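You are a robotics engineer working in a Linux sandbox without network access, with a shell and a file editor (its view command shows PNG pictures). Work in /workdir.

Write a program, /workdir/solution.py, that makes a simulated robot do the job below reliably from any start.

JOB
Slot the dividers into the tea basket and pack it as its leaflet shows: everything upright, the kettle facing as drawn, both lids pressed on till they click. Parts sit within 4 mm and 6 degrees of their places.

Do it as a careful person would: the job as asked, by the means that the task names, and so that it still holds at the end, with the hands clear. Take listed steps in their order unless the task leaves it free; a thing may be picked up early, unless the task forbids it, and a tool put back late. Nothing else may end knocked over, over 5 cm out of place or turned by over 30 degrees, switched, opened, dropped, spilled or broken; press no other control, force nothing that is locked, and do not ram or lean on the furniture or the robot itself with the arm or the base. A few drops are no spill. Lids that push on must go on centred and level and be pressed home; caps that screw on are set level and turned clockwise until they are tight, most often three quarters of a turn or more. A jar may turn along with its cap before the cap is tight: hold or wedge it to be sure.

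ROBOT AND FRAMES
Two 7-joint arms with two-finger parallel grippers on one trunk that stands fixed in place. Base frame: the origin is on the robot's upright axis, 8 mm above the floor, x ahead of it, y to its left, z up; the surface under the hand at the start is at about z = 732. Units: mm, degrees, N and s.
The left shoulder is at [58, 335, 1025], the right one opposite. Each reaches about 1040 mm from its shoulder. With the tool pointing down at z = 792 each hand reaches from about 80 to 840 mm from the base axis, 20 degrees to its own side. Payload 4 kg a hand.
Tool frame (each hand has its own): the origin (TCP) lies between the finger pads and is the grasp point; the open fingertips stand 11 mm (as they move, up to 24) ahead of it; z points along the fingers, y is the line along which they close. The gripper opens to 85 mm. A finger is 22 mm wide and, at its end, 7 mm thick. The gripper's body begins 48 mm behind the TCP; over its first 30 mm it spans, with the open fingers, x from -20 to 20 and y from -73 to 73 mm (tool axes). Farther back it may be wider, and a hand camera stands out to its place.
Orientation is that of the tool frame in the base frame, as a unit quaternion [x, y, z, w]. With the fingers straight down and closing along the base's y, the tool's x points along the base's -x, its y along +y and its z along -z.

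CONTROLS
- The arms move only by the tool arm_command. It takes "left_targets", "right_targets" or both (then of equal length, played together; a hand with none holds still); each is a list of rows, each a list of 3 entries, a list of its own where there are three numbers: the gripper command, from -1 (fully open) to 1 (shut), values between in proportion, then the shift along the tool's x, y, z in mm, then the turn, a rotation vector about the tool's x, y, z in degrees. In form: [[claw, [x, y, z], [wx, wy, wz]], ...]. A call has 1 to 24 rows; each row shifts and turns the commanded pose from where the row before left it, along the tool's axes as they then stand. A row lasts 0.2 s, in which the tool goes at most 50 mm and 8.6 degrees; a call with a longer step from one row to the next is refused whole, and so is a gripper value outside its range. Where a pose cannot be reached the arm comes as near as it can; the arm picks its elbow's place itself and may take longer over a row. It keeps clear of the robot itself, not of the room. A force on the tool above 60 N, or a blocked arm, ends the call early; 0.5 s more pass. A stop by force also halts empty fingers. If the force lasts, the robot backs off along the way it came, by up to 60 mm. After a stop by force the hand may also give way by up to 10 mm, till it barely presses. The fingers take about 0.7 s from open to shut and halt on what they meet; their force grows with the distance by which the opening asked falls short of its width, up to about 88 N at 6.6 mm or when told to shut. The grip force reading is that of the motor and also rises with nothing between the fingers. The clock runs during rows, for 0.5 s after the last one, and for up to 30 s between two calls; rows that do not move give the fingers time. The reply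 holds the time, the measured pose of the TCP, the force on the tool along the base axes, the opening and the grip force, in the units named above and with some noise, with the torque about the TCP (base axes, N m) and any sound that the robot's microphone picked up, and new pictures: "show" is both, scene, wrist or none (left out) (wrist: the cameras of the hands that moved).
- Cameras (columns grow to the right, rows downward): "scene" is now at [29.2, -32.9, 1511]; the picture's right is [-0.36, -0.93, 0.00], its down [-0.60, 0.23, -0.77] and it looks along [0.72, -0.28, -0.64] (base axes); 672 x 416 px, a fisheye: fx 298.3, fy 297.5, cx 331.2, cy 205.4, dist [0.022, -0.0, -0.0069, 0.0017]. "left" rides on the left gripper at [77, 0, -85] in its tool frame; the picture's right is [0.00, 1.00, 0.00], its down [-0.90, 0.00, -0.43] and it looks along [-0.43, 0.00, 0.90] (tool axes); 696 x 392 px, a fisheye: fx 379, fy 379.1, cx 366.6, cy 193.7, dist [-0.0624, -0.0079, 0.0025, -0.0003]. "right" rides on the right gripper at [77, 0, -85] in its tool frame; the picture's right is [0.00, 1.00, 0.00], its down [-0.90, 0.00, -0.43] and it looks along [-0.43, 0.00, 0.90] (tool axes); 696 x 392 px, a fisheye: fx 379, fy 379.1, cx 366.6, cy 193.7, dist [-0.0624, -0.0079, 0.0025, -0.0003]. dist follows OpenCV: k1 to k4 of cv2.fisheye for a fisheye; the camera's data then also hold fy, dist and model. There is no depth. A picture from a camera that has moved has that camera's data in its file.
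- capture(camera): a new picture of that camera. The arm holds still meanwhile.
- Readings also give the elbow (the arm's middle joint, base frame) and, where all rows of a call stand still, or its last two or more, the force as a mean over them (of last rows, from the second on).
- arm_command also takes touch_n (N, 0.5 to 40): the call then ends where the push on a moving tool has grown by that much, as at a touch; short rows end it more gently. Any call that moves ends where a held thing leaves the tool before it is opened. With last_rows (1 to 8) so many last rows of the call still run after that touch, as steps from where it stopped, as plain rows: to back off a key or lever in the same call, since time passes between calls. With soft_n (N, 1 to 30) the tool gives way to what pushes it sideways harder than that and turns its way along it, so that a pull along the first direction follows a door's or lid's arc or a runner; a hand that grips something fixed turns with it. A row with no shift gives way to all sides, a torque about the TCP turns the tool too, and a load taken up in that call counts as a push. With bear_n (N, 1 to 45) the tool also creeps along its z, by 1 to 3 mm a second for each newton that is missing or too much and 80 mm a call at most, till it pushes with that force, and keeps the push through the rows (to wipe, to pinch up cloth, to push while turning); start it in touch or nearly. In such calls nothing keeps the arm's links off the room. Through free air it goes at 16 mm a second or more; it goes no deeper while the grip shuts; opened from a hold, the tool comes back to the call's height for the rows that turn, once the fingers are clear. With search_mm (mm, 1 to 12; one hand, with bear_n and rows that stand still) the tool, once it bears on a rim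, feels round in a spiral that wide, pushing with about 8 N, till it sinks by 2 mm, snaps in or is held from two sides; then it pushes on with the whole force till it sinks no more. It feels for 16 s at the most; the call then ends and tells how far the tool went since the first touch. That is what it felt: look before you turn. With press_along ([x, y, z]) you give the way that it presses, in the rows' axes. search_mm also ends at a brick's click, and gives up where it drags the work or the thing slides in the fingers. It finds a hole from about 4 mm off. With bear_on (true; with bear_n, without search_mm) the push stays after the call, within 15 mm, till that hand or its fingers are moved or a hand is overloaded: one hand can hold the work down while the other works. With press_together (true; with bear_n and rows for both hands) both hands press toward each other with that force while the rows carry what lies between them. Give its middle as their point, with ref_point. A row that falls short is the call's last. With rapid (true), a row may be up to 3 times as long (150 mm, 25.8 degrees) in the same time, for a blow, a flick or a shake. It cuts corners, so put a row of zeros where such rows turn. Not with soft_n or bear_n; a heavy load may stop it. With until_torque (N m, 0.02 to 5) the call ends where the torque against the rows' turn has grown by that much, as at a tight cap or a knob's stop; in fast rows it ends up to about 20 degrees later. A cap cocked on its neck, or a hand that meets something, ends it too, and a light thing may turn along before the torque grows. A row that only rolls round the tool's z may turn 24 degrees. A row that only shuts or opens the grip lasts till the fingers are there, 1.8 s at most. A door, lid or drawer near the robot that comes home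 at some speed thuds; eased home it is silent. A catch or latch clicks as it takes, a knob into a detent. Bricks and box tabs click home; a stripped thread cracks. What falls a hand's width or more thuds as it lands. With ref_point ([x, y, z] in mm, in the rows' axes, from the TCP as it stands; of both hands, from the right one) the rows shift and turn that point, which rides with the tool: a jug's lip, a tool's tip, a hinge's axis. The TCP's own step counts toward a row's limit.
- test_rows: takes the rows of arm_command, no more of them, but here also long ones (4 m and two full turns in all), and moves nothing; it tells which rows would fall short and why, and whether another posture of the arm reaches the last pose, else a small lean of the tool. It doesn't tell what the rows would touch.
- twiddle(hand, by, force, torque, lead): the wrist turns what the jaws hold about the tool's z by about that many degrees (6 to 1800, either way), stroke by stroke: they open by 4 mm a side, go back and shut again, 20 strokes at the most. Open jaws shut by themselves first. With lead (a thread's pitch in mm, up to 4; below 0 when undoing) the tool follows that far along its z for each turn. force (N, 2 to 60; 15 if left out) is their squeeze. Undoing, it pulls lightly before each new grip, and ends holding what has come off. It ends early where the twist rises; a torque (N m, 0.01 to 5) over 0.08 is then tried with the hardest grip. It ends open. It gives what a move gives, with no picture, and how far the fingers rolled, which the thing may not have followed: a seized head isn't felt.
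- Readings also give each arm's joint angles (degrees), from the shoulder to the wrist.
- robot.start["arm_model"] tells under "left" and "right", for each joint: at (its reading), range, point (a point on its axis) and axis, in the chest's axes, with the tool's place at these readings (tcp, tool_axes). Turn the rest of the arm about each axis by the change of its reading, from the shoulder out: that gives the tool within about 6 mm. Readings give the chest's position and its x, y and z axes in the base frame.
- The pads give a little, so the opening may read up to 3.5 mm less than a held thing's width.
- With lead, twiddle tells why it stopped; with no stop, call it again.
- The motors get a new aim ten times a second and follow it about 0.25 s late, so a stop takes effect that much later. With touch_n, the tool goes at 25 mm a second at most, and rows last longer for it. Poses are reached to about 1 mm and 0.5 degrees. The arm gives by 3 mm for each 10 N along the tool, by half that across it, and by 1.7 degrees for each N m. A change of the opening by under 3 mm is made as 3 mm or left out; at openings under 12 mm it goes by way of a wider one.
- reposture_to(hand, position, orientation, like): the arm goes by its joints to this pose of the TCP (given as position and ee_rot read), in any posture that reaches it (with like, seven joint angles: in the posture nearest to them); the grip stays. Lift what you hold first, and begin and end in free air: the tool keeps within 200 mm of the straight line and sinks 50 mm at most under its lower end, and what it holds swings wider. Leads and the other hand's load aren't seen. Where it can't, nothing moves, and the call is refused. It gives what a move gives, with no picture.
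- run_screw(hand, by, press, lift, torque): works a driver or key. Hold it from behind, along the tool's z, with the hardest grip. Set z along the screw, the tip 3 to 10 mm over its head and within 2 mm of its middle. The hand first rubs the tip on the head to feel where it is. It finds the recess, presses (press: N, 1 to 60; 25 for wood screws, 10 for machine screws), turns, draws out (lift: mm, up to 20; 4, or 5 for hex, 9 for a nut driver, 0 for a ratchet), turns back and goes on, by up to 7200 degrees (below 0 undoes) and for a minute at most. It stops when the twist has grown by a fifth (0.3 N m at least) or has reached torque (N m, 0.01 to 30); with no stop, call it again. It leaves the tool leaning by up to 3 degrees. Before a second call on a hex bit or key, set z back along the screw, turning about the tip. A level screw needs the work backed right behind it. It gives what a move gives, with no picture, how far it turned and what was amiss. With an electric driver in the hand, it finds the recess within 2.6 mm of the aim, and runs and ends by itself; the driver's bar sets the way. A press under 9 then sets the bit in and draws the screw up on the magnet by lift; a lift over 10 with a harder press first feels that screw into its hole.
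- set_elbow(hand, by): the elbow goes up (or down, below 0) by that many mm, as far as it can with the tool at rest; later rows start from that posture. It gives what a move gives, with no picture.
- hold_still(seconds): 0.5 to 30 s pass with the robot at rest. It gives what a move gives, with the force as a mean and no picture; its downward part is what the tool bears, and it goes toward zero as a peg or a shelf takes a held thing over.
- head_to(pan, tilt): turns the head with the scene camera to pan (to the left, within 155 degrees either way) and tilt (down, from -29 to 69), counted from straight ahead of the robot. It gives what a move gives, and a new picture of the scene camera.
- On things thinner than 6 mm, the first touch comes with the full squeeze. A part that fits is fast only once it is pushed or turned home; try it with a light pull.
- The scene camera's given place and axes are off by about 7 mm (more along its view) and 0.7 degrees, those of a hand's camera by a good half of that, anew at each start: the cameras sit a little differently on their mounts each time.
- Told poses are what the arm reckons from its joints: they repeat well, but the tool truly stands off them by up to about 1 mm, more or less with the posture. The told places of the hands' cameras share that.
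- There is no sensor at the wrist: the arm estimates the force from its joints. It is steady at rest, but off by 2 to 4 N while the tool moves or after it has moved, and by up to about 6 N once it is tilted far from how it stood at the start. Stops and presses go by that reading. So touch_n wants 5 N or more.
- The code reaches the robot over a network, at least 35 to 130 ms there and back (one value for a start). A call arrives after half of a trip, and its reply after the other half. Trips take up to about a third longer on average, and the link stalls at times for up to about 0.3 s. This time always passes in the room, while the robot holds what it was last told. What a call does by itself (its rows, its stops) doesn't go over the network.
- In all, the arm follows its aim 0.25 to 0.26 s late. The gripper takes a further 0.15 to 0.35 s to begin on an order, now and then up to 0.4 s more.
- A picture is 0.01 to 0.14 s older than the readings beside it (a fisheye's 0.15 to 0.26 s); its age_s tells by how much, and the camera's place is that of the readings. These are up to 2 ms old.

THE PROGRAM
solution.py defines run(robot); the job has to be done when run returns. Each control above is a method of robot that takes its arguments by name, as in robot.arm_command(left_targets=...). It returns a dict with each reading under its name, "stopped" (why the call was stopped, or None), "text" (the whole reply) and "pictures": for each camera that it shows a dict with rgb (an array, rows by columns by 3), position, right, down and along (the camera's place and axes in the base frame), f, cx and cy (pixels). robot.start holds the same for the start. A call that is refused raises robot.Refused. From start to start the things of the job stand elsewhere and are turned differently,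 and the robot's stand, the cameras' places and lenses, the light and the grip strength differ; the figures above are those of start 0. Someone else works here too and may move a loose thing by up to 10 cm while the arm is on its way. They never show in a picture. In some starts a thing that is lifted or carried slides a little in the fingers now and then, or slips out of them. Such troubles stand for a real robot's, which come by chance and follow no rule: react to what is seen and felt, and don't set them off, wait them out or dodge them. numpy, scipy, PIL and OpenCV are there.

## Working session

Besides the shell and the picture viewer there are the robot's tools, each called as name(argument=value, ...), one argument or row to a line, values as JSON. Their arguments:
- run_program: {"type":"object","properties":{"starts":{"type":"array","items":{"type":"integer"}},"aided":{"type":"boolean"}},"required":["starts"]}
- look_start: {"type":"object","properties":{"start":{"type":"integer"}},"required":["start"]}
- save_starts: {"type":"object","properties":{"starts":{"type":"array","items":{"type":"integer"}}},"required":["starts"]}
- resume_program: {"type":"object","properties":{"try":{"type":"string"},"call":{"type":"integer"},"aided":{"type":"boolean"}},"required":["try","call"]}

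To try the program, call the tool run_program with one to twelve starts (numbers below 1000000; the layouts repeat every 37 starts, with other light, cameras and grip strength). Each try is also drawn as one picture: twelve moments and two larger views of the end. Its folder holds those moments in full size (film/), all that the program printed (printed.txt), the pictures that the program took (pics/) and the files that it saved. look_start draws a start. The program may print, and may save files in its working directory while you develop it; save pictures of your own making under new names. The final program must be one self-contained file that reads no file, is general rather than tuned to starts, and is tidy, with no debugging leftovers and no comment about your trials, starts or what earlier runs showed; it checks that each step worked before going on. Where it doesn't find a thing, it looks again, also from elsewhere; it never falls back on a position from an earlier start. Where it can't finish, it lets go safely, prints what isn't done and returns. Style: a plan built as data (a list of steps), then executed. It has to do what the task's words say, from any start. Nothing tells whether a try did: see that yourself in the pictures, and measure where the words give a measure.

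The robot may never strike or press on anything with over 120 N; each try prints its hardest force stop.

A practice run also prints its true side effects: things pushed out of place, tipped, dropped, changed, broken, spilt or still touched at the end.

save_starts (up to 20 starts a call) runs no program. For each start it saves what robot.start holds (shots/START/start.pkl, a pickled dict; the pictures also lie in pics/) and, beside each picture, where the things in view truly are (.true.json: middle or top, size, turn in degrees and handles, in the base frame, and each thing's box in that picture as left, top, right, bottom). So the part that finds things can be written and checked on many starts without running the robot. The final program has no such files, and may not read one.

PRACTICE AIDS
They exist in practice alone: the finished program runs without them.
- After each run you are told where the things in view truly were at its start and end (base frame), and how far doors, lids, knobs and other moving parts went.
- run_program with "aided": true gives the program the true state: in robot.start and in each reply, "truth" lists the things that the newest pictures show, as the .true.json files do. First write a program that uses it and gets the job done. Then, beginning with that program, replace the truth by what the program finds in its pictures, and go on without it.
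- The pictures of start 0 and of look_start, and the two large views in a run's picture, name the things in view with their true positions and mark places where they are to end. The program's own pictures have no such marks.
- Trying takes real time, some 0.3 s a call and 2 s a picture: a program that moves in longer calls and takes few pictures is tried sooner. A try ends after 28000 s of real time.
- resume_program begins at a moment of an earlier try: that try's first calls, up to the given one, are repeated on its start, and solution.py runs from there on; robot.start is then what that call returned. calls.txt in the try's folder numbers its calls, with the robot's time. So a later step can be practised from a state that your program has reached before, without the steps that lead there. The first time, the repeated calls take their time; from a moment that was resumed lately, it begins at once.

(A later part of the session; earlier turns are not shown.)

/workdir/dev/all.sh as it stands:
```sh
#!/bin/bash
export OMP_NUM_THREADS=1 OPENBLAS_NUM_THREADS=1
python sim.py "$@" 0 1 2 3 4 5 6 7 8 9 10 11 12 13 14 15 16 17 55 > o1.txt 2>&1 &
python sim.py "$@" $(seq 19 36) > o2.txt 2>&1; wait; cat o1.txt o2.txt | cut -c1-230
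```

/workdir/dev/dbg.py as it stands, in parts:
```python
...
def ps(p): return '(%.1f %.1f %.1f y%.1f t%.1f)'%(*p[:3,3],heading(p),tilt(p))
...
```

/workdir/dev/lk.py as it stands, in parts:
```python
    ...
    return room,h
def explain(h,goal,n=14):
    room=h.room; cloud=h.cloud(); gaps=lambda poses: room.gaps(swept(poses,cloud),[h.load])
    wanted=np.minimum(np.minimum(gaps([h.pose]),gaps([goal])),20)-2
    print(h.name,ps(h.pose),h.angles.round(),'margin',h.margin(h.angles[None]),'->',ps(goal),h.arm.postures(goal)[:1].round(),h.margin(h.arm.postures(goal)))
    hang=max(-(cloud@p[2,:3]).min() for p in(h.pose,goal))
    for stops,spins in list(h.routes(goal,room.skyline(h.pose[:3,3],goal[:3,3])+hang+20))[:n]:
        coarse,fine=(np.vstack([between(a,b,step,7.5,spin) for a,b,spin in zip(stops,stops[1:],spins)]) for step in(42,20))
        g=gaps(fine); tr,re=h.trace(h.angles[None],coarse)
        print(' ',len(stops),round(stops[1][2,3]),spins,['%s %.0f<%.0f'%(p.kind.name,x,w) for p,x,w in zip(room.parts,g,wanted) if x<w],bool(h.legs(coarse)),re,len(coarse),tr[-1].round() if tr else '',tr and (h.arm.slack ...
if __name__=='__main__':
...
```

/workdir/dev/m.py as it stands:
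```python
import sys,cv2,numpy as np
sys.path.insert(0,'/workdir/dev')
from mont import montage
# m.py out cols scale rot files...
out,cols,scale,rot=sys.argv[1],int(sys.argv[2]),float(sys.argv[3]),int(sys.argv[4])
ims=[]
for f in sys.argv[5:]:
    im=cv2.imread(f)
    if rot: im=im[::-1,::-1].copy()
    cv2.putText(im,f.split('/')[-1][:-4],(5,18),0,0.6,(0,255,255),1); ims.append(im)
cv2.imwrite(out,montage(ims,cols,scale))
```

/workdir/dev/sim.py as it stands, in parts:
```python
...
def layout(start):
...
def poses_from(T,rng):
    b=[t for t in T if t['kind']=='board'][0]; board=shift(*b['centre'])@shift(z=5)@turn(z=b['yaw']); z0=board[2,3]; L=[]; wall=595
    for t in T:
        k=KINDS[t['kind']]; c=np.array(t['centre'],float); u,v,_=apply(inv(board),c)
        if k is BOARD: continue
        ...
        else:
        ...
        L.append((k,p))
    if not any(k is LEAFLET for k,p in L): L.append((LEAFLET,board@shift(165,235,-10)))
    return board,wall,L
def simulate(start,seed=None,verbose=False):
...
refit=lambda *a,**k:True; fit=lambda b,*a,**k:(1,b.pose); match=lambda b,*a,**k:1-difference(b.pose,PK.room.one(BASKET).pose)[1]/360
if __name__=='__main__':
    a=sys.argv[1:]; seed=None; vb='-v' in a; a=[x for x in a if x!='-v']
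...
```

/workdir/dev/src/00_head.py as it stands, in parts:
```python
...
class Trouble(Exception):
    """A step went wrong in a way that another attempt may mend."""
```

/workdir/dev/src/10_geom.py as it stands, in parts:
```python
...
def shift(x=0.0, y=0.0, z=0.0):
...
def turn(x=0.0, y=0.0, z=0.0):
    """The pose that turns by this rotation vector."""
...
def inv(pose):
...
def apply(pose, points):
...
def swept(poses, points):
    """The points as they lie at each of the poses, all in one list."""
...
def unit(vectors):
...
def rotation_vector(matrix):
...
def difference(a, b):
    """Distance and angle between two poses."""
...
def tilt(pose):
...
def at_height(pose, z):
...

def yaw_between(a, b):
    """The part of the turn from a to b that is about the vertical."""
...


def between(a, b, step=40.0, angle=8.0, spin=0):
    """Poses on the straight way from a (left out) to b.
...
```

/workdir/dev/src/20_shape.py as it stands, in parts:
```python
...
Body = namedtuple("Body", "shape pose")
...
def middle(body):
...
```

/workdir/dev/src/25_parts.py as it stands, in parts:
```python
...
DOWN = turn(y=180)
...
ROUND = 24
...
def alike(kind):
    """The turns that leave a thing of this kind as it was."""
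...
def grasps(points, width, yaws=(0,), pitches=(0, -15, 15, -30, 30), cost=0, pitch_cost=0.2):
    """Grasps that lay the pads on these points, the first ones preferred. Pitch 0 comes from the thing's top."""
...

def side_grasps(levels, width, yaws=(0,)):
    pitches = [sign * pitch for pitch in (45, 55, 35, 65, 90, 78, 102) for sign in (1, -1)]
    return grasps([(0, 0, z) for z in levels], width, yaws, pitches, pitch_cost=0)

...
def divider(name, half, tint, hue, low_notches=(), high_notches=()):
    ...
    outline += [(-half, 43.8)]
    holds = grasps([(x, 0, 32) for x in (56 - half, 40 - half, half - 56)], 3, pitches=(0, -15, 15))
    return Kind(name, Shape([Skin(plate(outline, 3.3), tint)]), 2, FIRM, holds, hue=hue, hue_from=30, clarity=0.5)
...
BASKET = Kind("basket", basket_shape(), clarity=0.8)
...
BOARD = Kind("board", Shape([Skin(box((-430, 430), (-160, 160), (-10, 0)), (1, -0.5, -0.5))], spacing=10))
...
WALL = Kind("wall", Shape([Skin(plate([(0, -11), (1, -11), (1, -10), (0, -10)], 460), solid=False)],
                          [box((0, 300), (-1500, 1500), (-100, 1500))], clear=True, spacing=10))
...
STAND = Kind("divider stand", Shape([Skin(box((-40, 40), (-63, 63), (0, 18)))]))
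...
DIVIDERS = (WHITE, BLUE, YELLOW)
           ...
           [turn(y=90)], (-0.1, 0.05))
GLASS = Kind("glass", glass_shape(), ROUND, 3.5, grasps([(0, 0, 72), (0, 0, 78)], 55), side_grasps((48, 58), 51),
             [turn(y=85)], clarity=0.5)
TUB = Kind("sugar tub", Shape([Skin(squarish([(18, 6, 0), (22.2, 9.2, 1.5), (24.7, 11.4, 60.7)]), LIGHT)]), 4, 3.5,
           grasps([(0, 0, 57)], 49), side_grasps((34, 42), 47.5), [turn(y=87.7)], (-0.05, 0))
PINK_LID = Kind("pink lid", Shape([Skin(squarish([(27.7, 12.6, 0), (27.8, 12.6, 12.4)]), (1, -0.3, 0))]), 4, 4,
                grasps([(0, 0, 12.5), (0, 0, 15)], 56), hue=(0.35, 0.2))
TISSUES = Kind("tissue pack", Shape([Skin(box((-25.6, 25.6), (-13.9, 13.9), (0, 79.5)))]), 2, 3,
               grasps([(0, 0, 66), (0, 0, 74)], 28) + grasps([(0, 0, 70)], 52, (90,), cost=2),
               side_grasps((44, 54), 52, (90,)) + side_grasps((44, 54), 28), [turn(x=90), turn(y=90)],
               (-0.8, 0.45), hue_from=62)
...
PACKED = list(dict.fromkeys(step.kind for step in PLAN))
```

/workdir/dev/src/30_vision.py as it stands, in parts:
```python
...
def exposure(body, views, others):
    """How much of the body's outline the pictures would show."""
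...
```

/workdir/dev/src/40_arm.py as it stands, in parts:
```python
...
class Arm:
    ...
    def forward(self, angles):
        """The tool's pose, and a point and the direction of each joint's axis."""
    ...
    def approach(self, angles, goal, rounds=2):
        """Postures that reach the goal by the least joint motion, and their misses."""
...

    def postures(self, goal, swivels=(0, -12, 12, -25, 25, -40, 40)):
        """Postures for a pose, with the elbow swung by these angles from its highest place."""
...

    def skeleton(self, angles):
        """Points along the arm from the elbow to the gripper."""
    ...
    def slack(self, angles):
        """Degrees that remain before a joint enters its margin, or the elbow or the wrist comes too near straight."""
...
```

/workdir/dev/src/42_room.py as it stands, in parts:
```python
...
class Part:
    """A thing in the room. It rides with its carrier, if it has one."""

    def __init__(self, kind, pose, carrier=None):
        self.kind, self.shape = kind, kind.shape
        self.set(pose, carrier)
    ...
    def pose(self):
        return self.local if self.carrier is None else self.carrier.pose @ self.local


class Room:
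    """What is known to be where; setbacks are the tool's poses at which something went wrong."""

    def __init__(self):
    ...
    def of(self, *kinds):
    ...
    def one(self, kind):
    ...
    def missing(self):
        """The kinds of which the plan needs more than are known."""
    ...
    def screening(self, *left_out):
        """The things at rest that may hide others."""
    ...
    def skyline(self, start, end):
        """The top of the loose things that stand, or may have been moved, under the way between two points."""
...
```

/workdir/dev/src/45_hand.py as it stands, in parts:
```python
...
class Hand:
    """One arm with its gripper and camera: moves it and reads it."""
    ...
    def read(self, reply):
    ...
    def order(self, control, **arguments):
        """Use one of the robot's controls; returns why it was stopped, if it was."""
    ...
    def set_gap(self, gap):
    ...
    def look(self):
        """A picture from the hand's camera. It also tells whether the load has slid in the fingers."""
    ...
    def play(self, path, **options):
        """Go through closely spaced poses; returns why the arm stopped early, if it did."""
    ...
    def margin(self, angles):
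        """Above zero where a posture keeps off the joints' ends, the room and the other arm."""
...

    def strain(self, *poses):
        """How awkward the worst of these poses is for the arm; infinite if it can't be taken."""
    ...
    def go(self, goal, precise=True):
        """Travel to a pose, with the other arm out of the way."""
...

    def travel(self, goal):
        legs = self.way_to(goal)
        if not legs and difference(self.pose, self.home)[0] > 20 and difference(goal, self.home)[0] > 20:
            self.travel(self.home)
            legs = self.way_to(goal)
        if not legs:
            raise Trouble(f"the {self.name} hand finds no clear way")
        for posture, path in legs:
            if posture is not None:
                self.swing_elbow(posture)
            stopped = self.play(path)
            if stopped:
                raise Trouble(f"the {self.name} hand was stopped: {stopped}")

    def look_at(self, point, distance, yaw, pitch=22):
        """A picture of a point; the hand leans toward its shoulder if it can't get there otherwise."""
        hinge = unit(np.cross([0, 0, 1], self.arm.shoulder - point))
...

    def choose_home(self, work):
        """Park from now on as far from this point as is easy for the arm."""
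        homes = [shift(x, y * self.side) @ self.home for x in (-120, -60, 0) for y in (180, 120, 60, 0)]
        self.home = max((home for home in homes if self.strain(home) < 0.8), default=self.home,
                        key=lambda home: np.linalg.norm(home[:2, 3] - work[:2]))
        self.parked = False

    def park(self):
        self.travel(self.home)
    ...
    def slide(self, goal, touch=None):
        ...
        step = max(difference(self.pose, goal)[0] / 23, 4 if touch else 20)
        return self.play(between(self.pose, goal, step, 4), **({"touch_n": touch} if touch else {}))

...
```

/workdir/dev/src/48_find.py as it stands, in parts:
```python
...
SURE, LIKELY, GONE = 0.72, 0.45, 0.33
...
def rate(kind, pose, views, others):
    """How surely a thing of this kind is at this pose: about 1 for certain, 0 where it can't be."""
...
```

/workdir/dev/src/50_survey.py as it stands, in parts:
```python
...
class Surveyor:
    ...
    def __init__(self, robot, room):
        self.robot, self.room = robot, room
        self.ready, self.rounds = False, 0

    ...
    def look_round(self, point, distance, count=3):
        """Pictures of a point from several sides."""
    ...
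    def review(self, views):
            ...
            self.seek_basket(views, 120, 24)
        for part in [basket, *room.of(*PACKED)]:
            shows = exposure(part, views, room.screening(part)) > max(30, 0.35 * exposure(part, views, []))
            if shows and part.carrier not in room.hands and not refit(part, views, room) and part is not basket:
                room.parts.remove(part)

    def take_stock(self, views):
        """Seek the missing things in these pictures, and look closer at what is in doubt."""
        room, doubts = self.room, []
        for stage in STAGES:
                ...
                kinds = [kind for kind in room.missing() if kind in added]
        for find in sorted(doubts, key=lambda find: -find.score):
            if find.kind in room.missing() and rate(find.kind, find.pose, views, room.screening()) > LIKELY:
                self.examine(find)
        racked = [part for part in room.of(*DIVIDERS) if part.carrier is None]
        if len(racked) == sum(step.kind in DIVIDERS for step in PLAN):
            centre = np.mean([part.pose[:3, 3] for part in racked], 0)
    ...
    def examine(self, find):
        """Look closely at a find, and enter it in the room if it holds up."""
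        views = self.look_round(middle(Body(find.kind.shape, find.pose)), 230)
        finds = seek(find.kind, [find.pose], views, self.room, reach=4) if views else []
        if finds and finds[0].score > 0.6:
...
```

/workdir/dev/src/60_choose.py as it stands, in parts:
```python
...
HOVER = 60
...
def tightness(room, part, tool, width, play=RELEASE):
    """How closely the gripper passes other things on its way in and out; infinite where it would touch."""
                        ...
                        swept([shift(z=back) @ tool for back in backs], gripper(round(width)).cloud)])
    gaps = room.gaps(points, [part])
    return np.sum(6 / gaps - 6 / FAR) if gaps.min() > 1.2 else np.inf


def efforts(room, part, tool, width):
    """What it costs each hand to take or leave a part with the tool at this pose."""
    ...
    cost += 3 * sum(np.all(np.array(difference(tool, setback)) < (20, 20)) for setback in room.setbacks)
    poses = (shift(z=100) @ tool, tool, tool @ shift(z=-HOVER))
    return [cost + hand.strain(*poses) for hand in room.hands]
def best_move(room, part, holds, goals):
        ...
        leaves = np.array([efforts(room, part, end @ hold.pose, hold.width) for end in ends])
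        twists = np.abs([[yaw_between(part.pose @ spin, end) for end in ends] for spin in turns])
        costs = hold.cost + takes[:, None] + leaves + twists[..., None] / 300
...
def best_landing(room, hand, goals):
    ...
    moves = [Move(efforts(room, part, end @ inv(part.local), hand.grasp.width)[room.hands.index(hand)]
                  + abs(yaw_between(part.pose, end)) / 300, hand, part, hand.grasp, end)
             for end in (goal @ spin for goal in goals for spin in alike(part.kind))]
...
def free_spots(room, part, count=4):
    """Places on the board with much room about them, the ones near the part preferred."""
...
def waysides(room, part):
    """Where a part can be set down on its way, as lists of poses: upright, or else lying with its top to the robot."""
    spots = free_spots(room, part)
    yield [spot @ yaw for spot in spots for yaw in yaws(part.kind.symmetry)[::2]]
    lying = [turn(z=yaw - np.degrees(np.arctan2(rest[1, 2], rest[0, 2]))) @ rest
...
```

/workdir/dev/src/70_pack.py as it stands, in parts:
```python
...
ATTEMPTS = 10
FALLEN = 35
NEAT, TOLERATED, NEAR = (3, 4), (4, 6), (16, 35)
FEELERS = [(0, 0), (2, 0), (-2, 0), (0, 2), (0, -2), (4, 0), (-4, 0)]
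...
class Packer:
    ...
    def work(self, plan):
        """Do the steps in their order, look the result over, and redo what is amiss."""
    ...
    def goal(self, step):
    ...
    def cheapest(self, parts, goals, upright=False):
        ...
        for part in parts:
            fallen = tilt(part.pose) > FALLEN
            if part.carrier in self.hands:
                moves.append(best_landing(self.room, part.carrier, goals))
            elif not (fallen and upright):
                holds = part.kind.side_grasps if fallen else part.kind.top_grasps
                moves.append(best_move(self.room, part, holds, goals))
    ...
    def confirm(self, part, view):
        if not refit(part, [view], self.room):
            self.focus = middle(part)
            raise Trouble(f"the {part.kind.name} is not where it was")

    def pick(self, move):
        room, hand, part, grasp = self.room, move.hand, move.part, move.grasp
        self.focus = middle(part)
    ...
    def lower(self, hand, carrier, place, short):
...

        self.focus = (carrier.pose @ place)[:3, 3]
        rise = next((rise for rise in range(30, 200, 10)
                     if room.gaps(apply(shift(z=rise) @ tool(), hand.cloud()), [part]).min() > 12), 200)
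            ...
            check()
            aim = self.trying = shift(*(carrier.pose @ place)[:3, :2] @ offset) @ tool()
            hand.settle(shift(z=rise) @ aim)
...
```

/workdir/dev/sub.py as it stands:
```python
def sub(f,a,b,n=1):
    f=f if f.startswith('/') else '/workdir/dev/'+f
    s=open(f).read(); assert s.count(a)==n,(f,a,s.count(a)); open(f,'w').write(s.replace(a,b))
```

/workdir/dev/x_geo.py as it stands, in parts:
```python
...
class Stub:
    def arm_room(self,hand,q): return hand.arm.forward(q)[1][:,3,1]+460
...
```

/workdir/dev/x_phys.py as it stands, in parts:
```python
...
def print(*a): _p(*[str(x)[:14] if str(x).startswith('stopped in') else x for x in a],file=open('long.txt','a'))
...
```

```bash
cd /workdir/dev; export OMP_NUM_THREADS=1; python - <<'E'
from sub import sub
sub('sim.py',"b=[t for t in T if t['kind']=='board'][0]; board","k=[t for t in T if t['kind']=='basket'][0]; b=([t for t in T if t['kind']=='board']+[dict(centre=apply(shift(*k['centre'])@turn(z=k['yaw']),np.array([-15,-35,-33.5])),yaw=k['yaw'])])[0]; board")
sub('sim.py',"    return board,wall,L","    if not any(k is STAND for k,p in L): L.append((STAND,board@shift(-362)@turn(z=90)))\n    return board,wall,L")
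sub('src/60_choose.py','shift(z=100) @ tool','shift(z=70) @ tool')
sub('src/25_parts.py',", 3, pitches=(0, -15, 15))",", 3)")
sub('src/25_parts.py',"[(0, 0, 12.5), (0, 0, 15)]","[(0, 0, 12.5), (0, 0, 15), (0, 0, 17)]")
sub('src/25_parts.py','''def side_grasps(levels, width, yaws=(0,)):''','''def side_grasps(levels, width, yaws=(0,), offsets=(0,)):''')
sub('src/25_parts.py','''[(0, 0, z) for z in levels]''','''[(0, y, z) for z in levels for y in offsets]''')
sub('src/25_parts.py','''side_grasps((44, 54), 52, (90,))''','''side_grasps((44, 54), 52, (90,), (5, -5))''')
E
python - <<'E'
import sim
from sim import *
simulate(11); 
import sim
P=sim.PK; room=P.room; p=room.one(PINK_LID); print(ps(p.pose))
for t in layout(8):
    if t['kind']=='glass': print(t)
E
python m.py /workdir/v/a.png 1 2 0 ../shots/8/pics/000_scene.png
```

```text
11 t40 rows1780 rep10 cup:r2L cup:r1L cup:r10U pink lid:r16 
(440.2 -186.3 803.4 y171.0 t0.0)
{'name': 'small tea glass', 'centre': [577.0, -450.0, 765.0], 'size': [56.0, 56.0, 84.0], 'yaw': 27.0, 'tilt': 85, 'foot_top_z': [729.0, 801.0], 'box': [386, 75, 417, 98], 'kind': 'glass'}
{'name': 'small tea glass', 'centre': [632.0, -435.0, 765.0], 'size': [56.0, 56.0, 84.0], 'yaw': -1.0, 'tilt': 85, 'foot_top_z': [729.0, 801.0], 'box': [374, 64, 404, 87], 'kind': 'glass'}
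```

View /workdir/v/a.png

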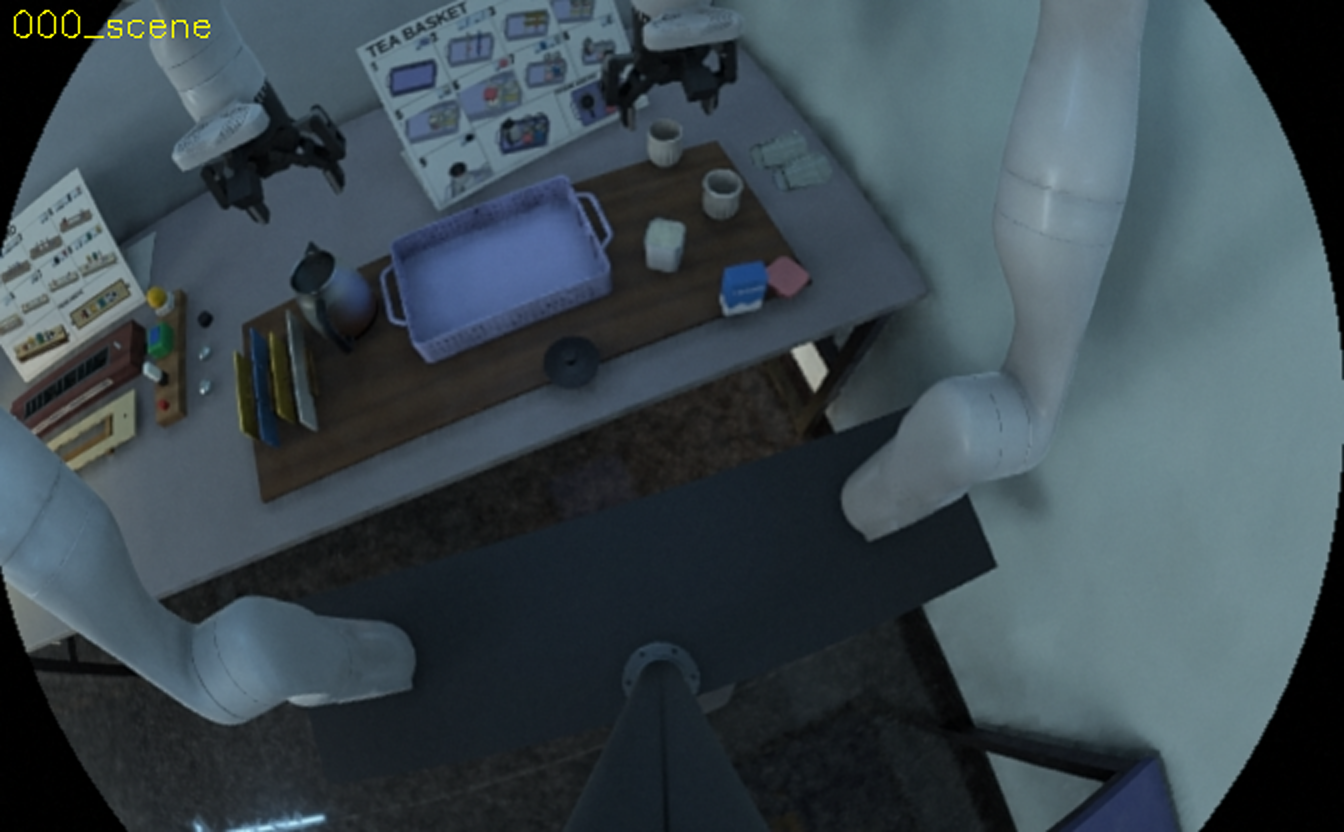

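```bash
cd /workdir/dev; export OMP_NUM_THREADS=1; python - <<'E'
from sub import sub
sub('src/25_parts.py','''grasps([(0, 0, 72), (0, 0, 78)], 55), side_grasps((48, 58), 51),
             [turn(y=85)], clarity=0.5)''','''grasps([(0, 0, 72), (0, 0, 78)], 55),
             side_grasps((48, 58), 51) + grasps([(0, 0, 9)], 44, pitches=(95, -95, 115, -115), cost=4),
             [turn(y=85)], clarity=0.5)''')
sub('src/70_pack.py','FALLEN = 35\n','')
sub('src/42_room.py','''        return self.local if self.carrier is None else self.carrier.pose @ self.local
''','''        return self.local if self.carrier is None else self.carrier.pose @ self.local

    @property
    def fallen(self):
        return tilt(self.pose) > 35
''')
sub('src/42_room.py','''    """A thing in the room. It rides with its carrier, if it has one."""''','''    """A thing in the room, found at origin. It rides with its carrier, if it has one."""''')
sub('src/42_room.py','''self.kind, self.shape = kind, kind.shape''','''self.kind, self.shape, self.origin = kind, kind.shape, pose''')
sub('src/70_pack.py','''            fallen = tilt(part.pose) > FALLEN
''','')
sub('src/70_pack.py','(fallen and upright)','(part.fallen and upright)')
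sub('src/70_pack.py','side_grasps if fallen else','side_grasps if part.fallen else')
sub('src/60_choose.py','''    gaps = room.gaps(points, [part])
''','''    gaps = room.gaps(points, [part])
    rolls_aside = [other.kind.symmetry == ROUND and other.fallen for other in room.parts]
    gaps = np.where(rolls_aside, np.maximum(gaps, 2.5 + gaps / 6), gaps)
''')
sub('src/60_choose.py','''    spots = free_spots(room, part)
''','''    if part.kind in DIVIDERS:
        yield [part.origin]
    spots = free_spots(room, part)
''')
sub('src/50_survey.py','''        for part in [basket, *room.of(*PACKED)]:
            shows = exposure(part, views, room.screening(part)) > max(30, 0.35 * exposure(part, views, []))
            if shows and part.carrier not in room.hands and not refit(part, views, room) and part is not basket:
                room.parts.remove(part)''','''        for part in [basket, *room.of(*PACKED)]:
            if part.carrier in room.hands or part.carrier and part.kind in DIVIDERS:
                continue
            shows = exposure(part, views, room.screening(part)) > max(30, 0.35 * exposure(part, views, []))
            if shows and not refit(part, views, room) and part is not basket:
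                room.parts.remove(part)''')
sub('src/50_survey.py','''        for find in sorted(doubts, key=lambda find: -find.score):
            if find.kind in room.missing() and rate(find.kind, find.pose, views, room.screening()) > LIKELY:
                self.examine(find)
''','''        for find in sorted(doubts, key=lambda find: -find.score):
            if find.kind in room.missing() and rate(find.kind, find.pose, views, room.screening()) > LIKELY:
                self.examine(find)
        self.close_ups = []
''')
sub('src/50_survey.py','''        views = self.look_round(middle(Body(find.kind.shape, find.pose)), 230)
''','''        point = middle(Body(find.kind.shape, find.pose))
        views = next((views for aim, views in self.close_ups if np.linalg.norm(aim - point) < 60), None)
        if views is None:
            views = self.look_round(point, 230)
            self.close_ups.append((point, views))
''')
sub('src/50_survey.py','''        self.ready, self.rounds = False, 0''','''        self.ready, self.rounds, self.close_ups = False, 0, []''')
sub('src/50_survey.py','''        self.close_ups = []
        racked''','''        racked''')
sub('src/50_survey.py','''        room, doubts = self.room, []''','''        room, doubts, self.close_ups = self.room, [], []''')
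sub('src/70_pack.py','''        self.focus = middle(part)
        hand.set_gap(85)
        hand.go(part.pose @ grasp.pose @ shift(z=-HOVER))
        self.confirm(part, hand.look())
        tool = self.trying = part.pose @ grasp.pose''','''        self.focus, self.trying = middle(part), part.pose @ grasp.pose
        hand.set_gap(85)
        hand.go(part.pose @ grasp.pose @ shift(z=-HOVER))
        self.confirm(part, hand.look())
        tool = part.pose @ grasp.pose''')
sub('src/70_pack.py','''        self.focus = (carrier.pose @ place)[:3, 3]
''','''        self.focus, self.trying = (carrier.pose @ place)[:3, 3], tool()
''')
sub('src/70_pack.py','aim = self.trying = shift','aim = shift')
E
time timeout 570 ./all.sh
```

```text
0 t39 rows1564 rep3 cup:r2L cup:r6U 
1 t14 rows1304 rep5 
2 t13 rows1234 rep7 pink lid:r11 
3 t28 rows1595 rep8 pink lid:r15 tissue p:l2L tissue p:l7U glass:r5U 
4 t15 rows1276 rep2 
5 t53 rows1800 rep7 sugar tu:l6U glass:r3L glass:r6U 
6 t22 rows1704 rep6 sugar tu:l2L sugar tu:l1L sugar tu:l13U pink lid:r12 
7 t12 rows1334 rep5 
8 t55 rows1819 rep9 glass:r26L glass:l7U glass:r2L glass:l7U 
9 t14 rows1419 rep5 
10 t41 rows1758 rep9 tissue p:r3L tissue p:r9U glass:r2L glass:r6U 
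11 t38 rows1780 rep10 cup:r2L cup:r1L cup:r10U pink lid:r16 
12 t13 rows1454 rep5 sugar tu:l11 
13 t13 rows1242 rep6 pink lid:r10 
14 t38 rows1938 rep13 cup:r2L cup:l5U pink lid:r9 tissue p:l8U 
15 t38 rows1775 rep7 tissue p:r5L tissue p:r7U glass:r2L glass:r8U 
16 t23 rows1385 rep7 yellow d:l13 
17 t35 rows1663 rep6 cup:r2L cup:l8U pink lid:r10 
55 t13 rows1295 rep6 
19 t17 rows1375 rep6 pink lid:r11 
20 t14 rows1441 rep5 pink lid:r16 
21 t16 rows345 rep4 FAIL the right hand finds no clear way 
22 t11 rows509 rep3 yellow d:l19 !!yellow divider: the left hand finds no clear way FAIL the left hand finds no clear way 
23 t11 rows883 rep8 !!sugar tub: there is no way to move the sugar tub !!sugar tub: there is no way to move the sugar tub FAIL 
24 t17 rows1297 rep5 yellow d:l13 sugar tu:r10 
25 t16 rows1395 rep7 
26 t14 rows1412 rep7 sugar tu:r11 
27 t33 rows1475 rep4 sugar tu:l10 pink lid:l10 tissue p:r2L tissue p:r7U kettle:l11 !!kettle: the left hand finds no clear way !!kettle: the left hand finds no clear way FAIL 
28 t33 rows1824 rep9 cup:r2L cup:l14U 
29 t15 rows1481 rep6 pink lid:r15 
30 t47 rows1893 rep11 sugar tu:l2L sugar tu:l7U glass:r2L glass:l7U 
31 t64 rows1936 rep9 cup:r2L cup:r7U glass:r3L glass:r6U 
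32 t33 rows1621 rep4 cup:r2L cup:l7U 
33 t12 rows323 rep4 FAIL the right hand finds no clear way 
34 t16 rows1321 rep5 
35 t13 rows1398 rep9 
36 t10 rows826 rep1 FAIL a part keeps ending up out of place 
real	8m37.243s
user	14m58.088s
sys	0m1.902s
```

```bash
cd /workdir/dev; export OMP_NUM_THREADS=1; python - <<'E'
from sub import sub
s=open('lk.py').read(); ex=s[s.index('def explain'):s.index("if __name__")]
sub('sim.py',"if __name__=='__main__':",ex+'''_travel=Hand.travel
def travel2(s,goal):
    try: _travel(s,goal)
    except Trouble:
        if '-v' in sys.argv: print('basket',ps(s.room.one(BASKET).pose),'wall',ps(s.room.one(WALL).pose),[ps(h.home) for h in s.room.hands]); explain(s,goal,4); os._exit(0)
        raise
Hand.travel=travel2
if __name__=='__main__':''')
E
(for s in 21 22 23; do python -u sim.py -v $s 2>&1 | tail -7 | cut -c1-260; echo; done > o1.txt) & for s in 27 33 36; do python -u sim.py -v $s 2>&1 | uniq | tail -7| cut -c1-260; echo; done > o2.txt; wait; cat o1.txt o2.txt
```

```text
basket (487.0 111.0 744.5 y-84.0 t0.0) wall (512.8 -469.5 744.5 y-84.0 t0.0) ['(370.0 515.0 1070.0 y-110.0 t180.0)', '(250.0 -335.0 1070.0 y110.0 t180.0)']
right (542.4 -368.7 880.2 y169.9 t171.5) [  38.   45.   71.  104.  -54.   61. -137.] margin [11.73] -> (250.0 -335.0 1070.0 y110.0 t180.0) [[ -0. -17.   1. 116.   0.  81. 111.]] [ 25.47  13.58  25.98  -8.82  26.32 -31.98  13.21]
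  2 1070 [1] ['wall 4<18'] True [38] 41 [[ 46. -18.  33. 117.  10.  79.  72.]] (array([24.]), array([11.]))
  4 1070 [0, 1, 0] [] False [39] 48 [[138.  16. 155. 113.  -5.  81.  70.]] (array([0.]), array([93.]))
  4 1085 [0, 1, 0] [] False [42] 48 [[135.  18. 155. 112.  -6.  84.  95.]] (array([0.]), array([93.]))
  4 1110 [0, 1, 0] ['wall 4<18'] True [41] 48 [[ 53. -17.  38. 105.  11.  89.  50.]] (array([24.]), array([5.]))

yellow divider left 19.5 (667.4 394.8 800.4 y168.0 t150.0) (674.5 -95.7 798.4 y72.0 t150.0)
basket (653.0 -56.0 750.0 y-108.0 t0.0) wall (497.3 -599.0 750.0 y-102.0 t0.0) ['(250.0 455.0 1070.0 y-110.0 t180.0)', '(250.0 -395.0 1070.0 y110.0 t180.0)']
left (667.4 394.8 860.4 y168.0 t150.0) [-45.  52. -57.  99.  68.  31. 148.] margin [12.59] -> (250.0 455.0 1070.0 y-110.0 t180.0) [[-33. -11.   1. 112.   0.  79. 143.]] [ 17.64   7.06  28.41  -4.28  28.06 -17.87  26.73]
  4 1070 [0, 0, 0] [] False [2] 18 [[-49.  48. -67.  94.  57.  42. 158.]] (array([3.]), array([205.]))
  4 1085 [0, 0, 0] [] False [3] 19 [[-50.  46. -70.  91.  55.  46. 161.]] (array([0.]), array([201.]))
  4 1110 [0, 0, 0] [] False [2] 19 [[-49.  48. -67.  94.  58.  42. 158.]] (array([3.]), array([205.]))
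  4 1150 [0, 0, 0] [] False [2] 21 [[-49.  48. -67.  94.  58.  42. 158.]] (array([3.]), array([205.]))

  File "<string>", line 1604, in work
  File "<string>", line 1620, in persist
  File "<string>", line 1605, in <lambda>
  File "/workdir/dev/sim.py", line 85, in adv2
    if verbose: raise RuntimeError from e
                ^^^^^^^^^^^^^^^^^^^^^^^^^
RuntimeError

kettle left 10.8 (579.0 283.0 868.1 y34.0 t168.0) (684.4 -92.2 872.1 y-144.0 t168.0)
basket (659.0 10.0 743.0 y106.0 t0.0) wall (726.9 -561.3 743.0 y-76.0 t0.0) ['(250.0 455.0 1070.0 y-110.0 t180.0)', '(250.0 -455.0 1070.0 y110.0 t180.0)']
left (250.0 455.0 1070.0 y-110.0 t180.0) [-13. -12.  16. 112.   3.  79. 138.] margin [23.05] -> (684.4 -92.2 902.1 y-144.0 t168.0) [[ 32.  64.  -0.  26.  -4.  78. 112.]] [10.07 10.45  9.71 10.85  9.35 11.26  9.01]
  4 1070 [0, 0, 0] ['yellow divider 15<17', 'white divider 11<13', 'cup 15<18', 'glass 13<18'] True [21] 21 [[ 30.  65. -14.  26.   8.  79. 109.]] (array([10.]), array([184.]))
  4 1085 [0, 0, 0] ['yellow divider 15<17', 'white divider 11<13', 'cup 16<18', 'glass 13<18'] True [21] 21 [[ 29.  65. -14.  26.   9.  79. 109.]] (array([10.]), array([184.]))
  4 1110 [0, 0, 0] ['yellow divider 14<17', 'white divider 10<13', 'cup 14<18', 'glass 10<18'] True [21] 21 [[ 29.  65. -15.  26.   9.  79. 109.]] (array([10.]), array([185.]))
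  4 1150 [0, 0, 0] ['yellow divider 15<17', 'white divider 11<13', 'cup 16<18', 'glass 12<18'] True [23] 23 [[ 29.  65. -15.  26.  10.  79. 109.]] (array([10.]), array([185.]))

basket (662.0 44.0 745.0 y-94.0 t0.0) wall (586.5 -532.6 745.0 y-94.0 t0.0) ['(250.0 455.0 1070.0 y-110.0 t180.0)', '(250.0 -395.0 1070.0 y110.0 t180.0)']
right (559.2 -434.4 904.6 y170.1 t159.5) [  29.   34.   60.  110.  -54.   42. -130.] margin [13.9] -> (250.0 -395.0 1070.0 y110.0 t180.0) [[-18. -15.   1. 115.   0.  81. 129.]] [ 15.19  11.59  15.19 -10.95   9.6  -35.13  -3.89]
  2 1070 [1] ['wall -29<18'] False [3] 41 [[  20.   29.   54.  110.  -50.   47. -107.]] (array([31.]), array([4.]))
  4 1070 [0, 1, 0] ['wall -29<18'] False [7] 46 [[  31.   20.   67.   93.  -34.   68. -125.]] (array([36.]), array([4.]))
  4 1085 [0, 1, 0] ['wall -29<18'] False [8] 47 [[  31.   19.   68.   90.  -33.   70. -126.]] (array([35.]), array([4.]))
  4 1110 [0, 1, 0] ['wall -29<18'] False [8] 47 [[  32.   19.   69.   86.  -32.   74. -128.]] (array([33.]), array([4.]))

white divider left 4.3 (658.8 323.4 796.3 y-2.0 t180.0) (681.0 0.9 794.3 y-2.0 t180.0)
blue divider left 6.8 (657.1 391.5 795.9 y178.0 t165.0) (674.7 -71.9 793.9 y178.0 t165.0)
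yellow divider left 1.6 (717.2 423.5 796.3 y-2.0 t180.0) (717.2 423.5 796.3 y-2.0 t180.0)
36 t11 rows826 rep1 FAIL a part keeps ending up out of place 
```

```bash
cd /workdir/dev; export OMP_NUM_THREADS=1; cp -r src old/src_cart; python - <<'E'
from sub import sub
def cut(f,a,b,new):
    f='/workdir/dev/'+f; s=open(f).read(); i=s.index(a); j=s.index(b,i) if b else len(s); open(f,'w').write(s[:i]+new+s[j:])
open('sub.py','a').write('''def cut(f,a,b,new):
    f='/workdir/dev/'+f; s=open(f).read(); i=s.index(a); j=s.index(b,i) if b else len(s); open(f,'w').write(s[:i]+new+s[j:])
''')
cut('src/10_geom.py','def yaw_between',None,'''def between(a, b, step=40.0):
    """Poses on the straight way from a (left out) to b."""
    distance, angle = difference(a, b)
    way, rotation = (b - a)[:3, 3], rotation_vector(inv(a) @ b)
    shares = np.linspace(0, 1, int(max(distance / step, angle / 4)) + 2)[1:]
    return [shift(*share * way) @ a @ turn(*share * rotation) for share in shares]


''')
sub('src/60_choose.py','twists = np.abs([[yaw_between(part.pose @ spin, end) for end in ends] for spin in turns])','twists = np.array([[difference(part.pose @ spin, end)[1] for end in ends] for spin in turns])')
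sub('src/60_choose.py','abs(yaw_between(part.pose, end)) / 300','difference(part.pose, end)[1] / 300')
sub('src/40_arm.py','swivels=(0, -12, 12, -25, 25, -40, 40)','swivels=(0, -12, 12, -25, 25, -40, 40, -56, 56, -72, 72)')
sub('src/40_arm.py','''    def skeleton(self''','''    def track(self, stops):
        """Postures on the straight way through the stops, with the tool at most half a row apart."""
        share = np.linspace(0, 1, 30)[:, None]
        dense = np.vstack([a + share * (b - a) for a, b in zip(stops, stops[1:])])
        tools = self.forward(dense)[0]
        steps = inv(tools[:-1]) @ tools[1:]
        rows = np.maximum(np.linalg.norm(steps[:, :3, 3], axis=1) / 42, np.linalg.norm(rotation_vector(steps), axis=1) / 7.5)
        rows = np.r_[0, np.cumsum(rows + 1e-9)]
        even = np.linspace(0, rows[-1], 2 * int(rows[-1]) + 3)
        return np.column_stack([np.interp(even, rows, joint) for joint in dense.T])

    def skeleton(self''')
cut('src/45_hand.py','    def strain(','    def go(','''    def postures(self, pose):
        """The postures in which the arm can take a pose, as (how awkward it is, joint angles)."""
        postures = self.arm.postures(pose)
        margins = self.margin(postures) if len(postures) else []
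        return [(12 / margin + rank / 3, postures[rank]) for rank, margin in enumerate(margins) if margin > 1.5]

    def postures_near(self, pose, angles, limit=np.inf):
        """The postures for a pose that differ from these angles by less than limit, the best first."""
        rated = [(strain, np.abs(posture - angles).max(), posture) for strain, posture in self.postures(pose)]
        return [posture for _, change, posture in sorted(rated, key=lambda r: r[0] + r[1] / 40) if change < limit]

    def strain(self, *poses):
        """How awkward the worst of these poses is for the arm; infinite if it can't be taken."""
        worst = 0
        for pose in poses:
            if worst < np.inf:
                worst = max(worst, min((strain for strain, _ in self.postures(pose)), default=np.inf))
        return worst

    def raised(self, angles, z):
        """A like posture with the tool at least this high, drawn toward the shoulder as far as its reach demands."""
        pose = self.arm.forward(angles[None])[0][0]
        inward = unit((self.arm.shoulder - pose[:3, 3])[:2])
        poses = [shift(*inward * distance) @ at_height(pose, z) for distance in range(0, 200, 30) if z > pose[2, 3] + 6]
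        return next((posture for pose in poses for posture in self.postures_near(pose, angles, 70)), angles)

    def routes(self, goal, lowest):
        """The stops of ways to a pose, as postures: first those that cross above the height lowest."""
        low = min(self.pose[2, 3], goal[2, 3])
        heights = max(low, lowest) + np.array([0, 25, 60, 110, 180]), np.arange(low, lowest, 40)[::-1]
        hub = self.arm.postures(shift(450, 200 * self.side, 1050) @ DOWN)[0]
        ends = self.postures_near(goal, self.angles)[:3]
        for levels, by_hub in itertools.product(heights, (False, True)):
            for end, z in itertools.product(ends, levels):
                up, over = self.raised(self.angles, z), self.raised(end, z)
                turning = [np.r_[hub[:6], stop[6]] for stop in (up, over) if by_hub]
                yield [self.angles, up, *turning, over, end]

    def way_to(self, goal):
        """The postures, one for each row, of the first route to a pose that is clear."""
        cloud = self.cloud()

        def gaps(poses):
            return self.room.gaps(swept(poses, cloud), [self.load])

        ends = gaps([self.pose, goal])
        wanted = np.minimum(0.7 * ends, ends - 4)
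        hang = max(-(cloud @ pose[2, :3]).min() for pose in (self.pose, goal))
        across = np.linalg.norm((goal - self.pose)[:2, 3]) > 30
        lowest = self.room.skyline(self.pose[:3, 3], goal[:3, 3]) + hang + 25 if across else 0
        for stops in self.routes(goal, lowest):
            track = self.arm.track(stops)
            margins = self.margin(track)
            if margins.min() > min(margins[0], 1) - 1 and (gaps(self.arm.forward(track)[0]) > wanted).all():
                return track[2::2]
        raise Trouble(f"the {self.name} hand finds no clear way")

    def keeps_to(self, track, path):
        """For how many rows the arm, which picks its elbow's place itself, stays well enough on a track."""
        angles = self.angles[None]
        for row, (planned, pose, least) in enumerate(zip(track, path, np.minimum(self.margin(track), 8) - 3)):
            before, (angles, miss) = angles, self.arm.approach(angles, pose, 3)
            strays = np.abs(angles - before).max() > 28 or np.abs(angles - planned).max() > 70
            if strays or miss[0] > 3 or self.margin(angles)[0] < least:
                return row
        return len(track)

    def swing_elbow(self, angles):
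        quaternion = Rotation.from_matrix(self.pose[:3, :3]).as_quat()
        self.order("reposture_to", hand=self.name, position=self.pose[:3, 3].tolist(),
                   orientation=quaternion.tolist(), like=angles.tolist())

''')
cut('src/45_hand.py','    def travel(','    def look_at(','''    def travel(self, goal):
        easier = self.postures_near(self.pose, self.angles, 100)
        if easier and self.margin(self.angles[None])[0] < 0:
            self.swing_elbow(easier[0])
        track = self.way_to(goal)
        path = [*self.arm.forward(track)[0][:-1], goal]
        while path:
            count = max(self.keeps_to(track, path), 1)
            stopped = self.play(path[:count])
            if stopped:
                raise Trouble(f"the {self.name} hand was stopped: {stopped}")
            if count < len(path):
                self.swing_elbow(track[count - 1])
            track, path = track[count:], path[count:]

''')
cut('src/45_hand.py','    def choose_home(','    def park(','''    def choose_home(self, work):
        """Park from now on well away from this point, as far as that is easy for the arm."""
        homes = [shift(x, y * self.side) @ self.home for x in (0, -60, -120) for y in (0, 60, 120)]
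        self.home = max((home for home in homes if self.strain(home) < 0.7), default=self.home,
                        key=lambda home: min(np.linalg.norm(home[:2, 3] - work[:2]), 380))
        self.parked = False

''')
sub('src/45_hand.py','between(self.pose, goal, step, 4)','between(self.pose, goal, step)')
sub('src/45_hand.py','heights = max(low','tiers = max(low')
sub('src/45_hand.py','product(heights, (False','product(tiers, (False')
sub('src/25_parts.py',"half - 56)], 3)","half - 56)], 3, pitches=(0, -15, 15, -30, 30, -45, 45))")
EX='''def explain(h,goal,n=14):
    room=h.room; cloud=h.cloud(); gaps=lambda poses: room.gaps(swept(poses,cloud),[h.load])
    e=gaps([h.pose,goal]); wanted=np.minimum(.7*e,e-4)
    print(h.name,ps(h.pose),h.angles.round(),'margin',h.margin(h.angles[None]),'->',ps(goal),[(round(s,1),p.round()) for s,p in h.postures(goal)][:2])
    hang=max(-(cloud@p[2,:3]).min() for p in(h.pose,goal)); R=list(h.routes(goal,room.skyline(h.pose[:3,3],goal[:3,3])+hang+25))
    for stops in R[::len(R)//n+1]:
        t=h.arm.track(stops); g=gaps(h.arm.forward(t)[0])
        print(' ',len(stops),['%s %.0f<%.0f'%(p.kind.name,x,w) for p,x,w in zip(room.parts,g,wanted) if x<w],h.arm.slack(t).min().round(),room.arm_room(h,t).min().round())
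'''
cut('sim.py','def explain','_travel=',EX); cut('lk.py','def explain','if __name__',EX)
E
(for s in 21 22 23 1; do python -u sim.py -v $s 2>&1 | tail -6 | cut -c1-260; echo; done > o1.txt) & for s in 27 33 36 35; do python -u sim.py -v $s 2>&1 | uniq | tail -3| cut -c1-260; echo; done > o2.txt; wait; cat o1.txt o2.txt
```

```text
tissue pack left 2.1 (320.0 -9.0 824.9 y-73.0 t180.0) (432.7 -0.3 828.4 y-84.0 t180.0)
glass right 1.1 (596.0 -225.0 827.2 y6.0 t180.0) (555.6 86.0 830.7 y6.0 t180.0)
glass right 1.7 (566.0 -131.0 827.2 y47.0 t180.0) (563.2 13.4 830.7 y51.0 t180.0)
kettle left 0.9 (498.0 390.6 870.1 y6.0 t168.0) (491.2 219.3 873.6 y6.0 t168.0)
kettle lid right 4.8 (300.1 267.0 788.4 y125.0 t165.0) (495.2 181.5 905.9 y96.0 t165.0)
21 t36 rows1546 rep20 cup:r2L cup:l8U 

  File "<string>", line 1596, in persist
  File "<string>", line 1581, in <lambda>
  File "/workdir/dev/sim.py", line 85, in adv2
    if verbose: raise RuntimeError from e
                ^^^^^^^^^^^^^^^^^^^^^^^^^
RuntimeError

  File "<string>", line 1596, in persist
  File "<string>", line 1581, in <lambda>
  File "/workdir/dev/sim.py", line 85, in adv2
    if verbose: raise RuntimeError from e
                ^^^^^^^^^^^^^^^^^^^^^^^^^
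RuntimeError

tissue pack left 2.2 (381.0 -8.0 829.9 y-12.0 t180.0) (506.7 -91.1 833.9 y-77.0 t180.0)
glass right 1.1 (701.0 -292.0 832.2 y13.0 t180.0) (618.1 9.6 836.2 y13.0 t180.0)
glass right 1.8 (690.0 -170.0 832.2 y140.0 t180.0) (634.5 -61.6 836.2 y148.0 t180.0)
kettle left 0.9 (520.6 304.7 875.1 y13.0 t168.0) (538.0 134.0 879.1 y13.0 t168.0)
kettle lid left 2.2 (364.0 213.0 793.9 y58.0 t180.0) (545.7 100.6 911.9 y58.0 t180.0)
1 t13 rows1219 rep7 

kettle left 10.2 (579.0 283.0 868.1 y34.0 t168.0) (684.4 -92.2 872.1 y-144.0 t168.0)
kettle lid right 4.9 (406.4 191.3 786.4 y80.0 t165.0) (663.3 -68.1 904.4 y76.0 t165.0)
27 t32 rows1631 rep6 sugar tu:l10 pink lid:l10 tissue p:r2L tissue p:r7U kettle:l10 

  4 [] 3.0 -42.0
  6 [] 18.0 -65.0
  4 ['pink lid 17<18'] 11.0 -21.0

blue divider left 6.8 (657.1 391.5 795.9 y178.0 t165.0) (674.7 -71.9 793.9 y178.0 t165.0)
yellow divider left 1.6 (717.2 423.5 796.3 y-2.0 t180.0) (717.2 423.5 796.3 y-2.0 t180.0)
36 t13 rows927 rep4 FAIL a part keeps ending up out of place 

kettle left 0.9 (650.7 155.0 884.1 y-8.0 t168.0) (604.7 -10.8 888.1 y-8.0 t168.0)
kettle lid left 1.5 (451.0 199.0 802.9 y52.0 t180.0) (609.5 23.1 920.9 y52.0 t180.0)
35 t12 rows1254 rep17 
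```

```bash
cd /workdir/dev; export OMP_NUM_THREADS=1; python - <<'E'
from sub import *
sub('sim.py',"            if verbose: raise RuntimeError from e\n","            if verbose: print(e); why(P,st); os._exit(0)\n")
sub('sim.py',"_travel=Hand.travel",'''def why(P,st):
    room=P.room; part=[p for p in room.of(st.kind) if p.carrier is None or p.carrier.kind is BOARD][0]; g=P.goal(st); print('part',ps(part.pose),'goal',ps(g),[ps(h.home) for h in room.hands]); n=0
    for hold in (part.kind.side_grasps if part.fallen else part.kind.top_grasps):
        t=np.array([efforts(room,part,part.pose@s@hold.pose,hold.width) for s in alike(part.kind)]).min(0); l=np.array([efforts(room,part,g@s@hold.pose,hold.width) for s in alike(part.kind)]).min(0)
        print(hold.pose[:3,3].round(),round(180-tilt(hold.pose)),'take',t,'%.1f'%min(tightness(room,part,part.pose@s@hold.pose,hold.width) for s in alike(part.kind)),'leave',l,'%.1f'%min(tightness(room,part,g@s@hold.pose,hold.width) for s in alike(part.kind)),flush=True)
_travel=Hand.travel''')
E
(for s in 22 33; do python -u sim.py -v $s 2>&1 | tail -24 | grep -v "^[a-z ]* left\|^[a-z ]* right [0-9]" | cut -c1-260; echo; done > o1.txt) & for s in 23; do python -u sim.py -v $s 2>&1 | uniq | tail -29| head -15|cut -c1-260; echo; done > o2.txt; wait; cat o1.txt o2.txt
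```

```text
there is no way to move the kettle
part (739.3 191.0 750.0 y-102.0 t0.0) goal (690.3 8.6 754.0 y-108.0 t0.0) ['(370.0 335.0 1070.0 y-110.0 t180.0)', '(370.0 -335.0 1070.0 y110.0 t180.0)']
[ 34.  -0. 125.] 12 take [inf inf] 0.0 leave [inf inf] 0.0
[ 34.   0. 125.] 12 take [inf inf] 0.0 leave [inf inf] 0.0
[-34.   0. 125.] 12 take [inf inf] 0.0 leave [inf inf] 0.0
[-34.   0. 125.] 12 take [inf inf] 0.0 leave [inf inf] 0.0
[ 32. -12. 125.] 12 take [inf inf] 0.0 leave [inf inf] 0.0
[ 32. -12. 125.] 12 take [inf inf] 0.0 leave [inf inf] 0.0
[-32. -12. 125.] 12 take [inf inf] 0.0 leave [inf inf] 0.0
[-32. -12. 125.] 12 take [inf inf] 0.0 leave [inf inf] 0.0
[ 32.  12. 125.] 12 take [3.89  inf] 0.0 leave [inf inf] 0.0
[ 32.  12. 125.] 12 take [1.65  inf] 0.0 leave [inf inf] 0.0
[-32.  12. 125.] 12 take [1.6 inf] 0.0 leave [inf 3.4] 0.0
[-32.  12. 125.] 12 take [3.1 inf] 0.0 leave [ inf 3.45] 0.0

basket (662.0 44.0 745.0 y-94.0 t0.0) wall (586.5 -532.6 745.0 y-94.0 t0.0) ['(370.0 335.0 1070.0 y-110.0 t180.0)', '(370.0 -335.0 1070.0 y110.0 t180.0)']
right (594.3 16.7 882.4 y-4.0 t180.0) [ 44.  54.  29.  54. -24.  76. -24.] margin [33.43] -> (383.0 173.6 804.0 y139.0 t135.0) [(np.float64(4.3), array([ 67.,  72., -26.,  50.,  61.,  95.,  43.])), (np.float64(2.9), array([ 63.,  75., -42.,  49.,  74., 102.,  
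  4 [] 9.0 -42.0
  4 [] 3.0 -42.0
  6 [] 18.0 -65.0
  4 ['pink lid 17<18'] 11.0 -21.0

part (274.7 -318.3 770.6 y156.0 t88.0) goal (492.8 -13.1 762.0 y-100.0 t0.0) ['(370.0 335.0 1070.0 y-110.0 t180.0)', '(370.0 -335.0 1070.0 y110.0 t180.0)']
[ 8.  0. 42.] 45 take [inf inf] inf leave [inf inf] inf
[-8.  0. 42.] 45 take [inf inf] inf leave [inf inf] inf
[ 9.  0. 41.] 55 take [inf inf] inf leave [inf inf] inf
[-9.  0. 41.] 55 take [inf inf] inf leave [inf inf] inf
[ 7.  0. 43.] 35 take [inf inf] inf leave [inf inf] inf
[-7.  0. 43.] 35 take [inf inf] inf leave [inf inf] inf
[11.  0. 39.] 65 take [inf inf] inf leave [inf inf] inf
[-11.   0.  39.] 65 take [inf inf] inf leave [inf inf] inf
[12.  0. 34.] 90 take [inf inf] 0.2 leave [inf inf] inf
[-12.   0.  34.] 90 take [inf inf] 0.2 leave [inf inf] inf
[11.  0. 36.] 78 take [inf inf] inf leave [inf inf] inf
[-11.   0.  36.] 78 take [inf inf] 0.3 leave [inf inf] inf
[11.  0. 32.] 102 take [inf inf] 0.3 leave [inf inf] inf
[-11.   0.  32.] 102 take [inf inf] 0.3 leave [inf inf] inf
```

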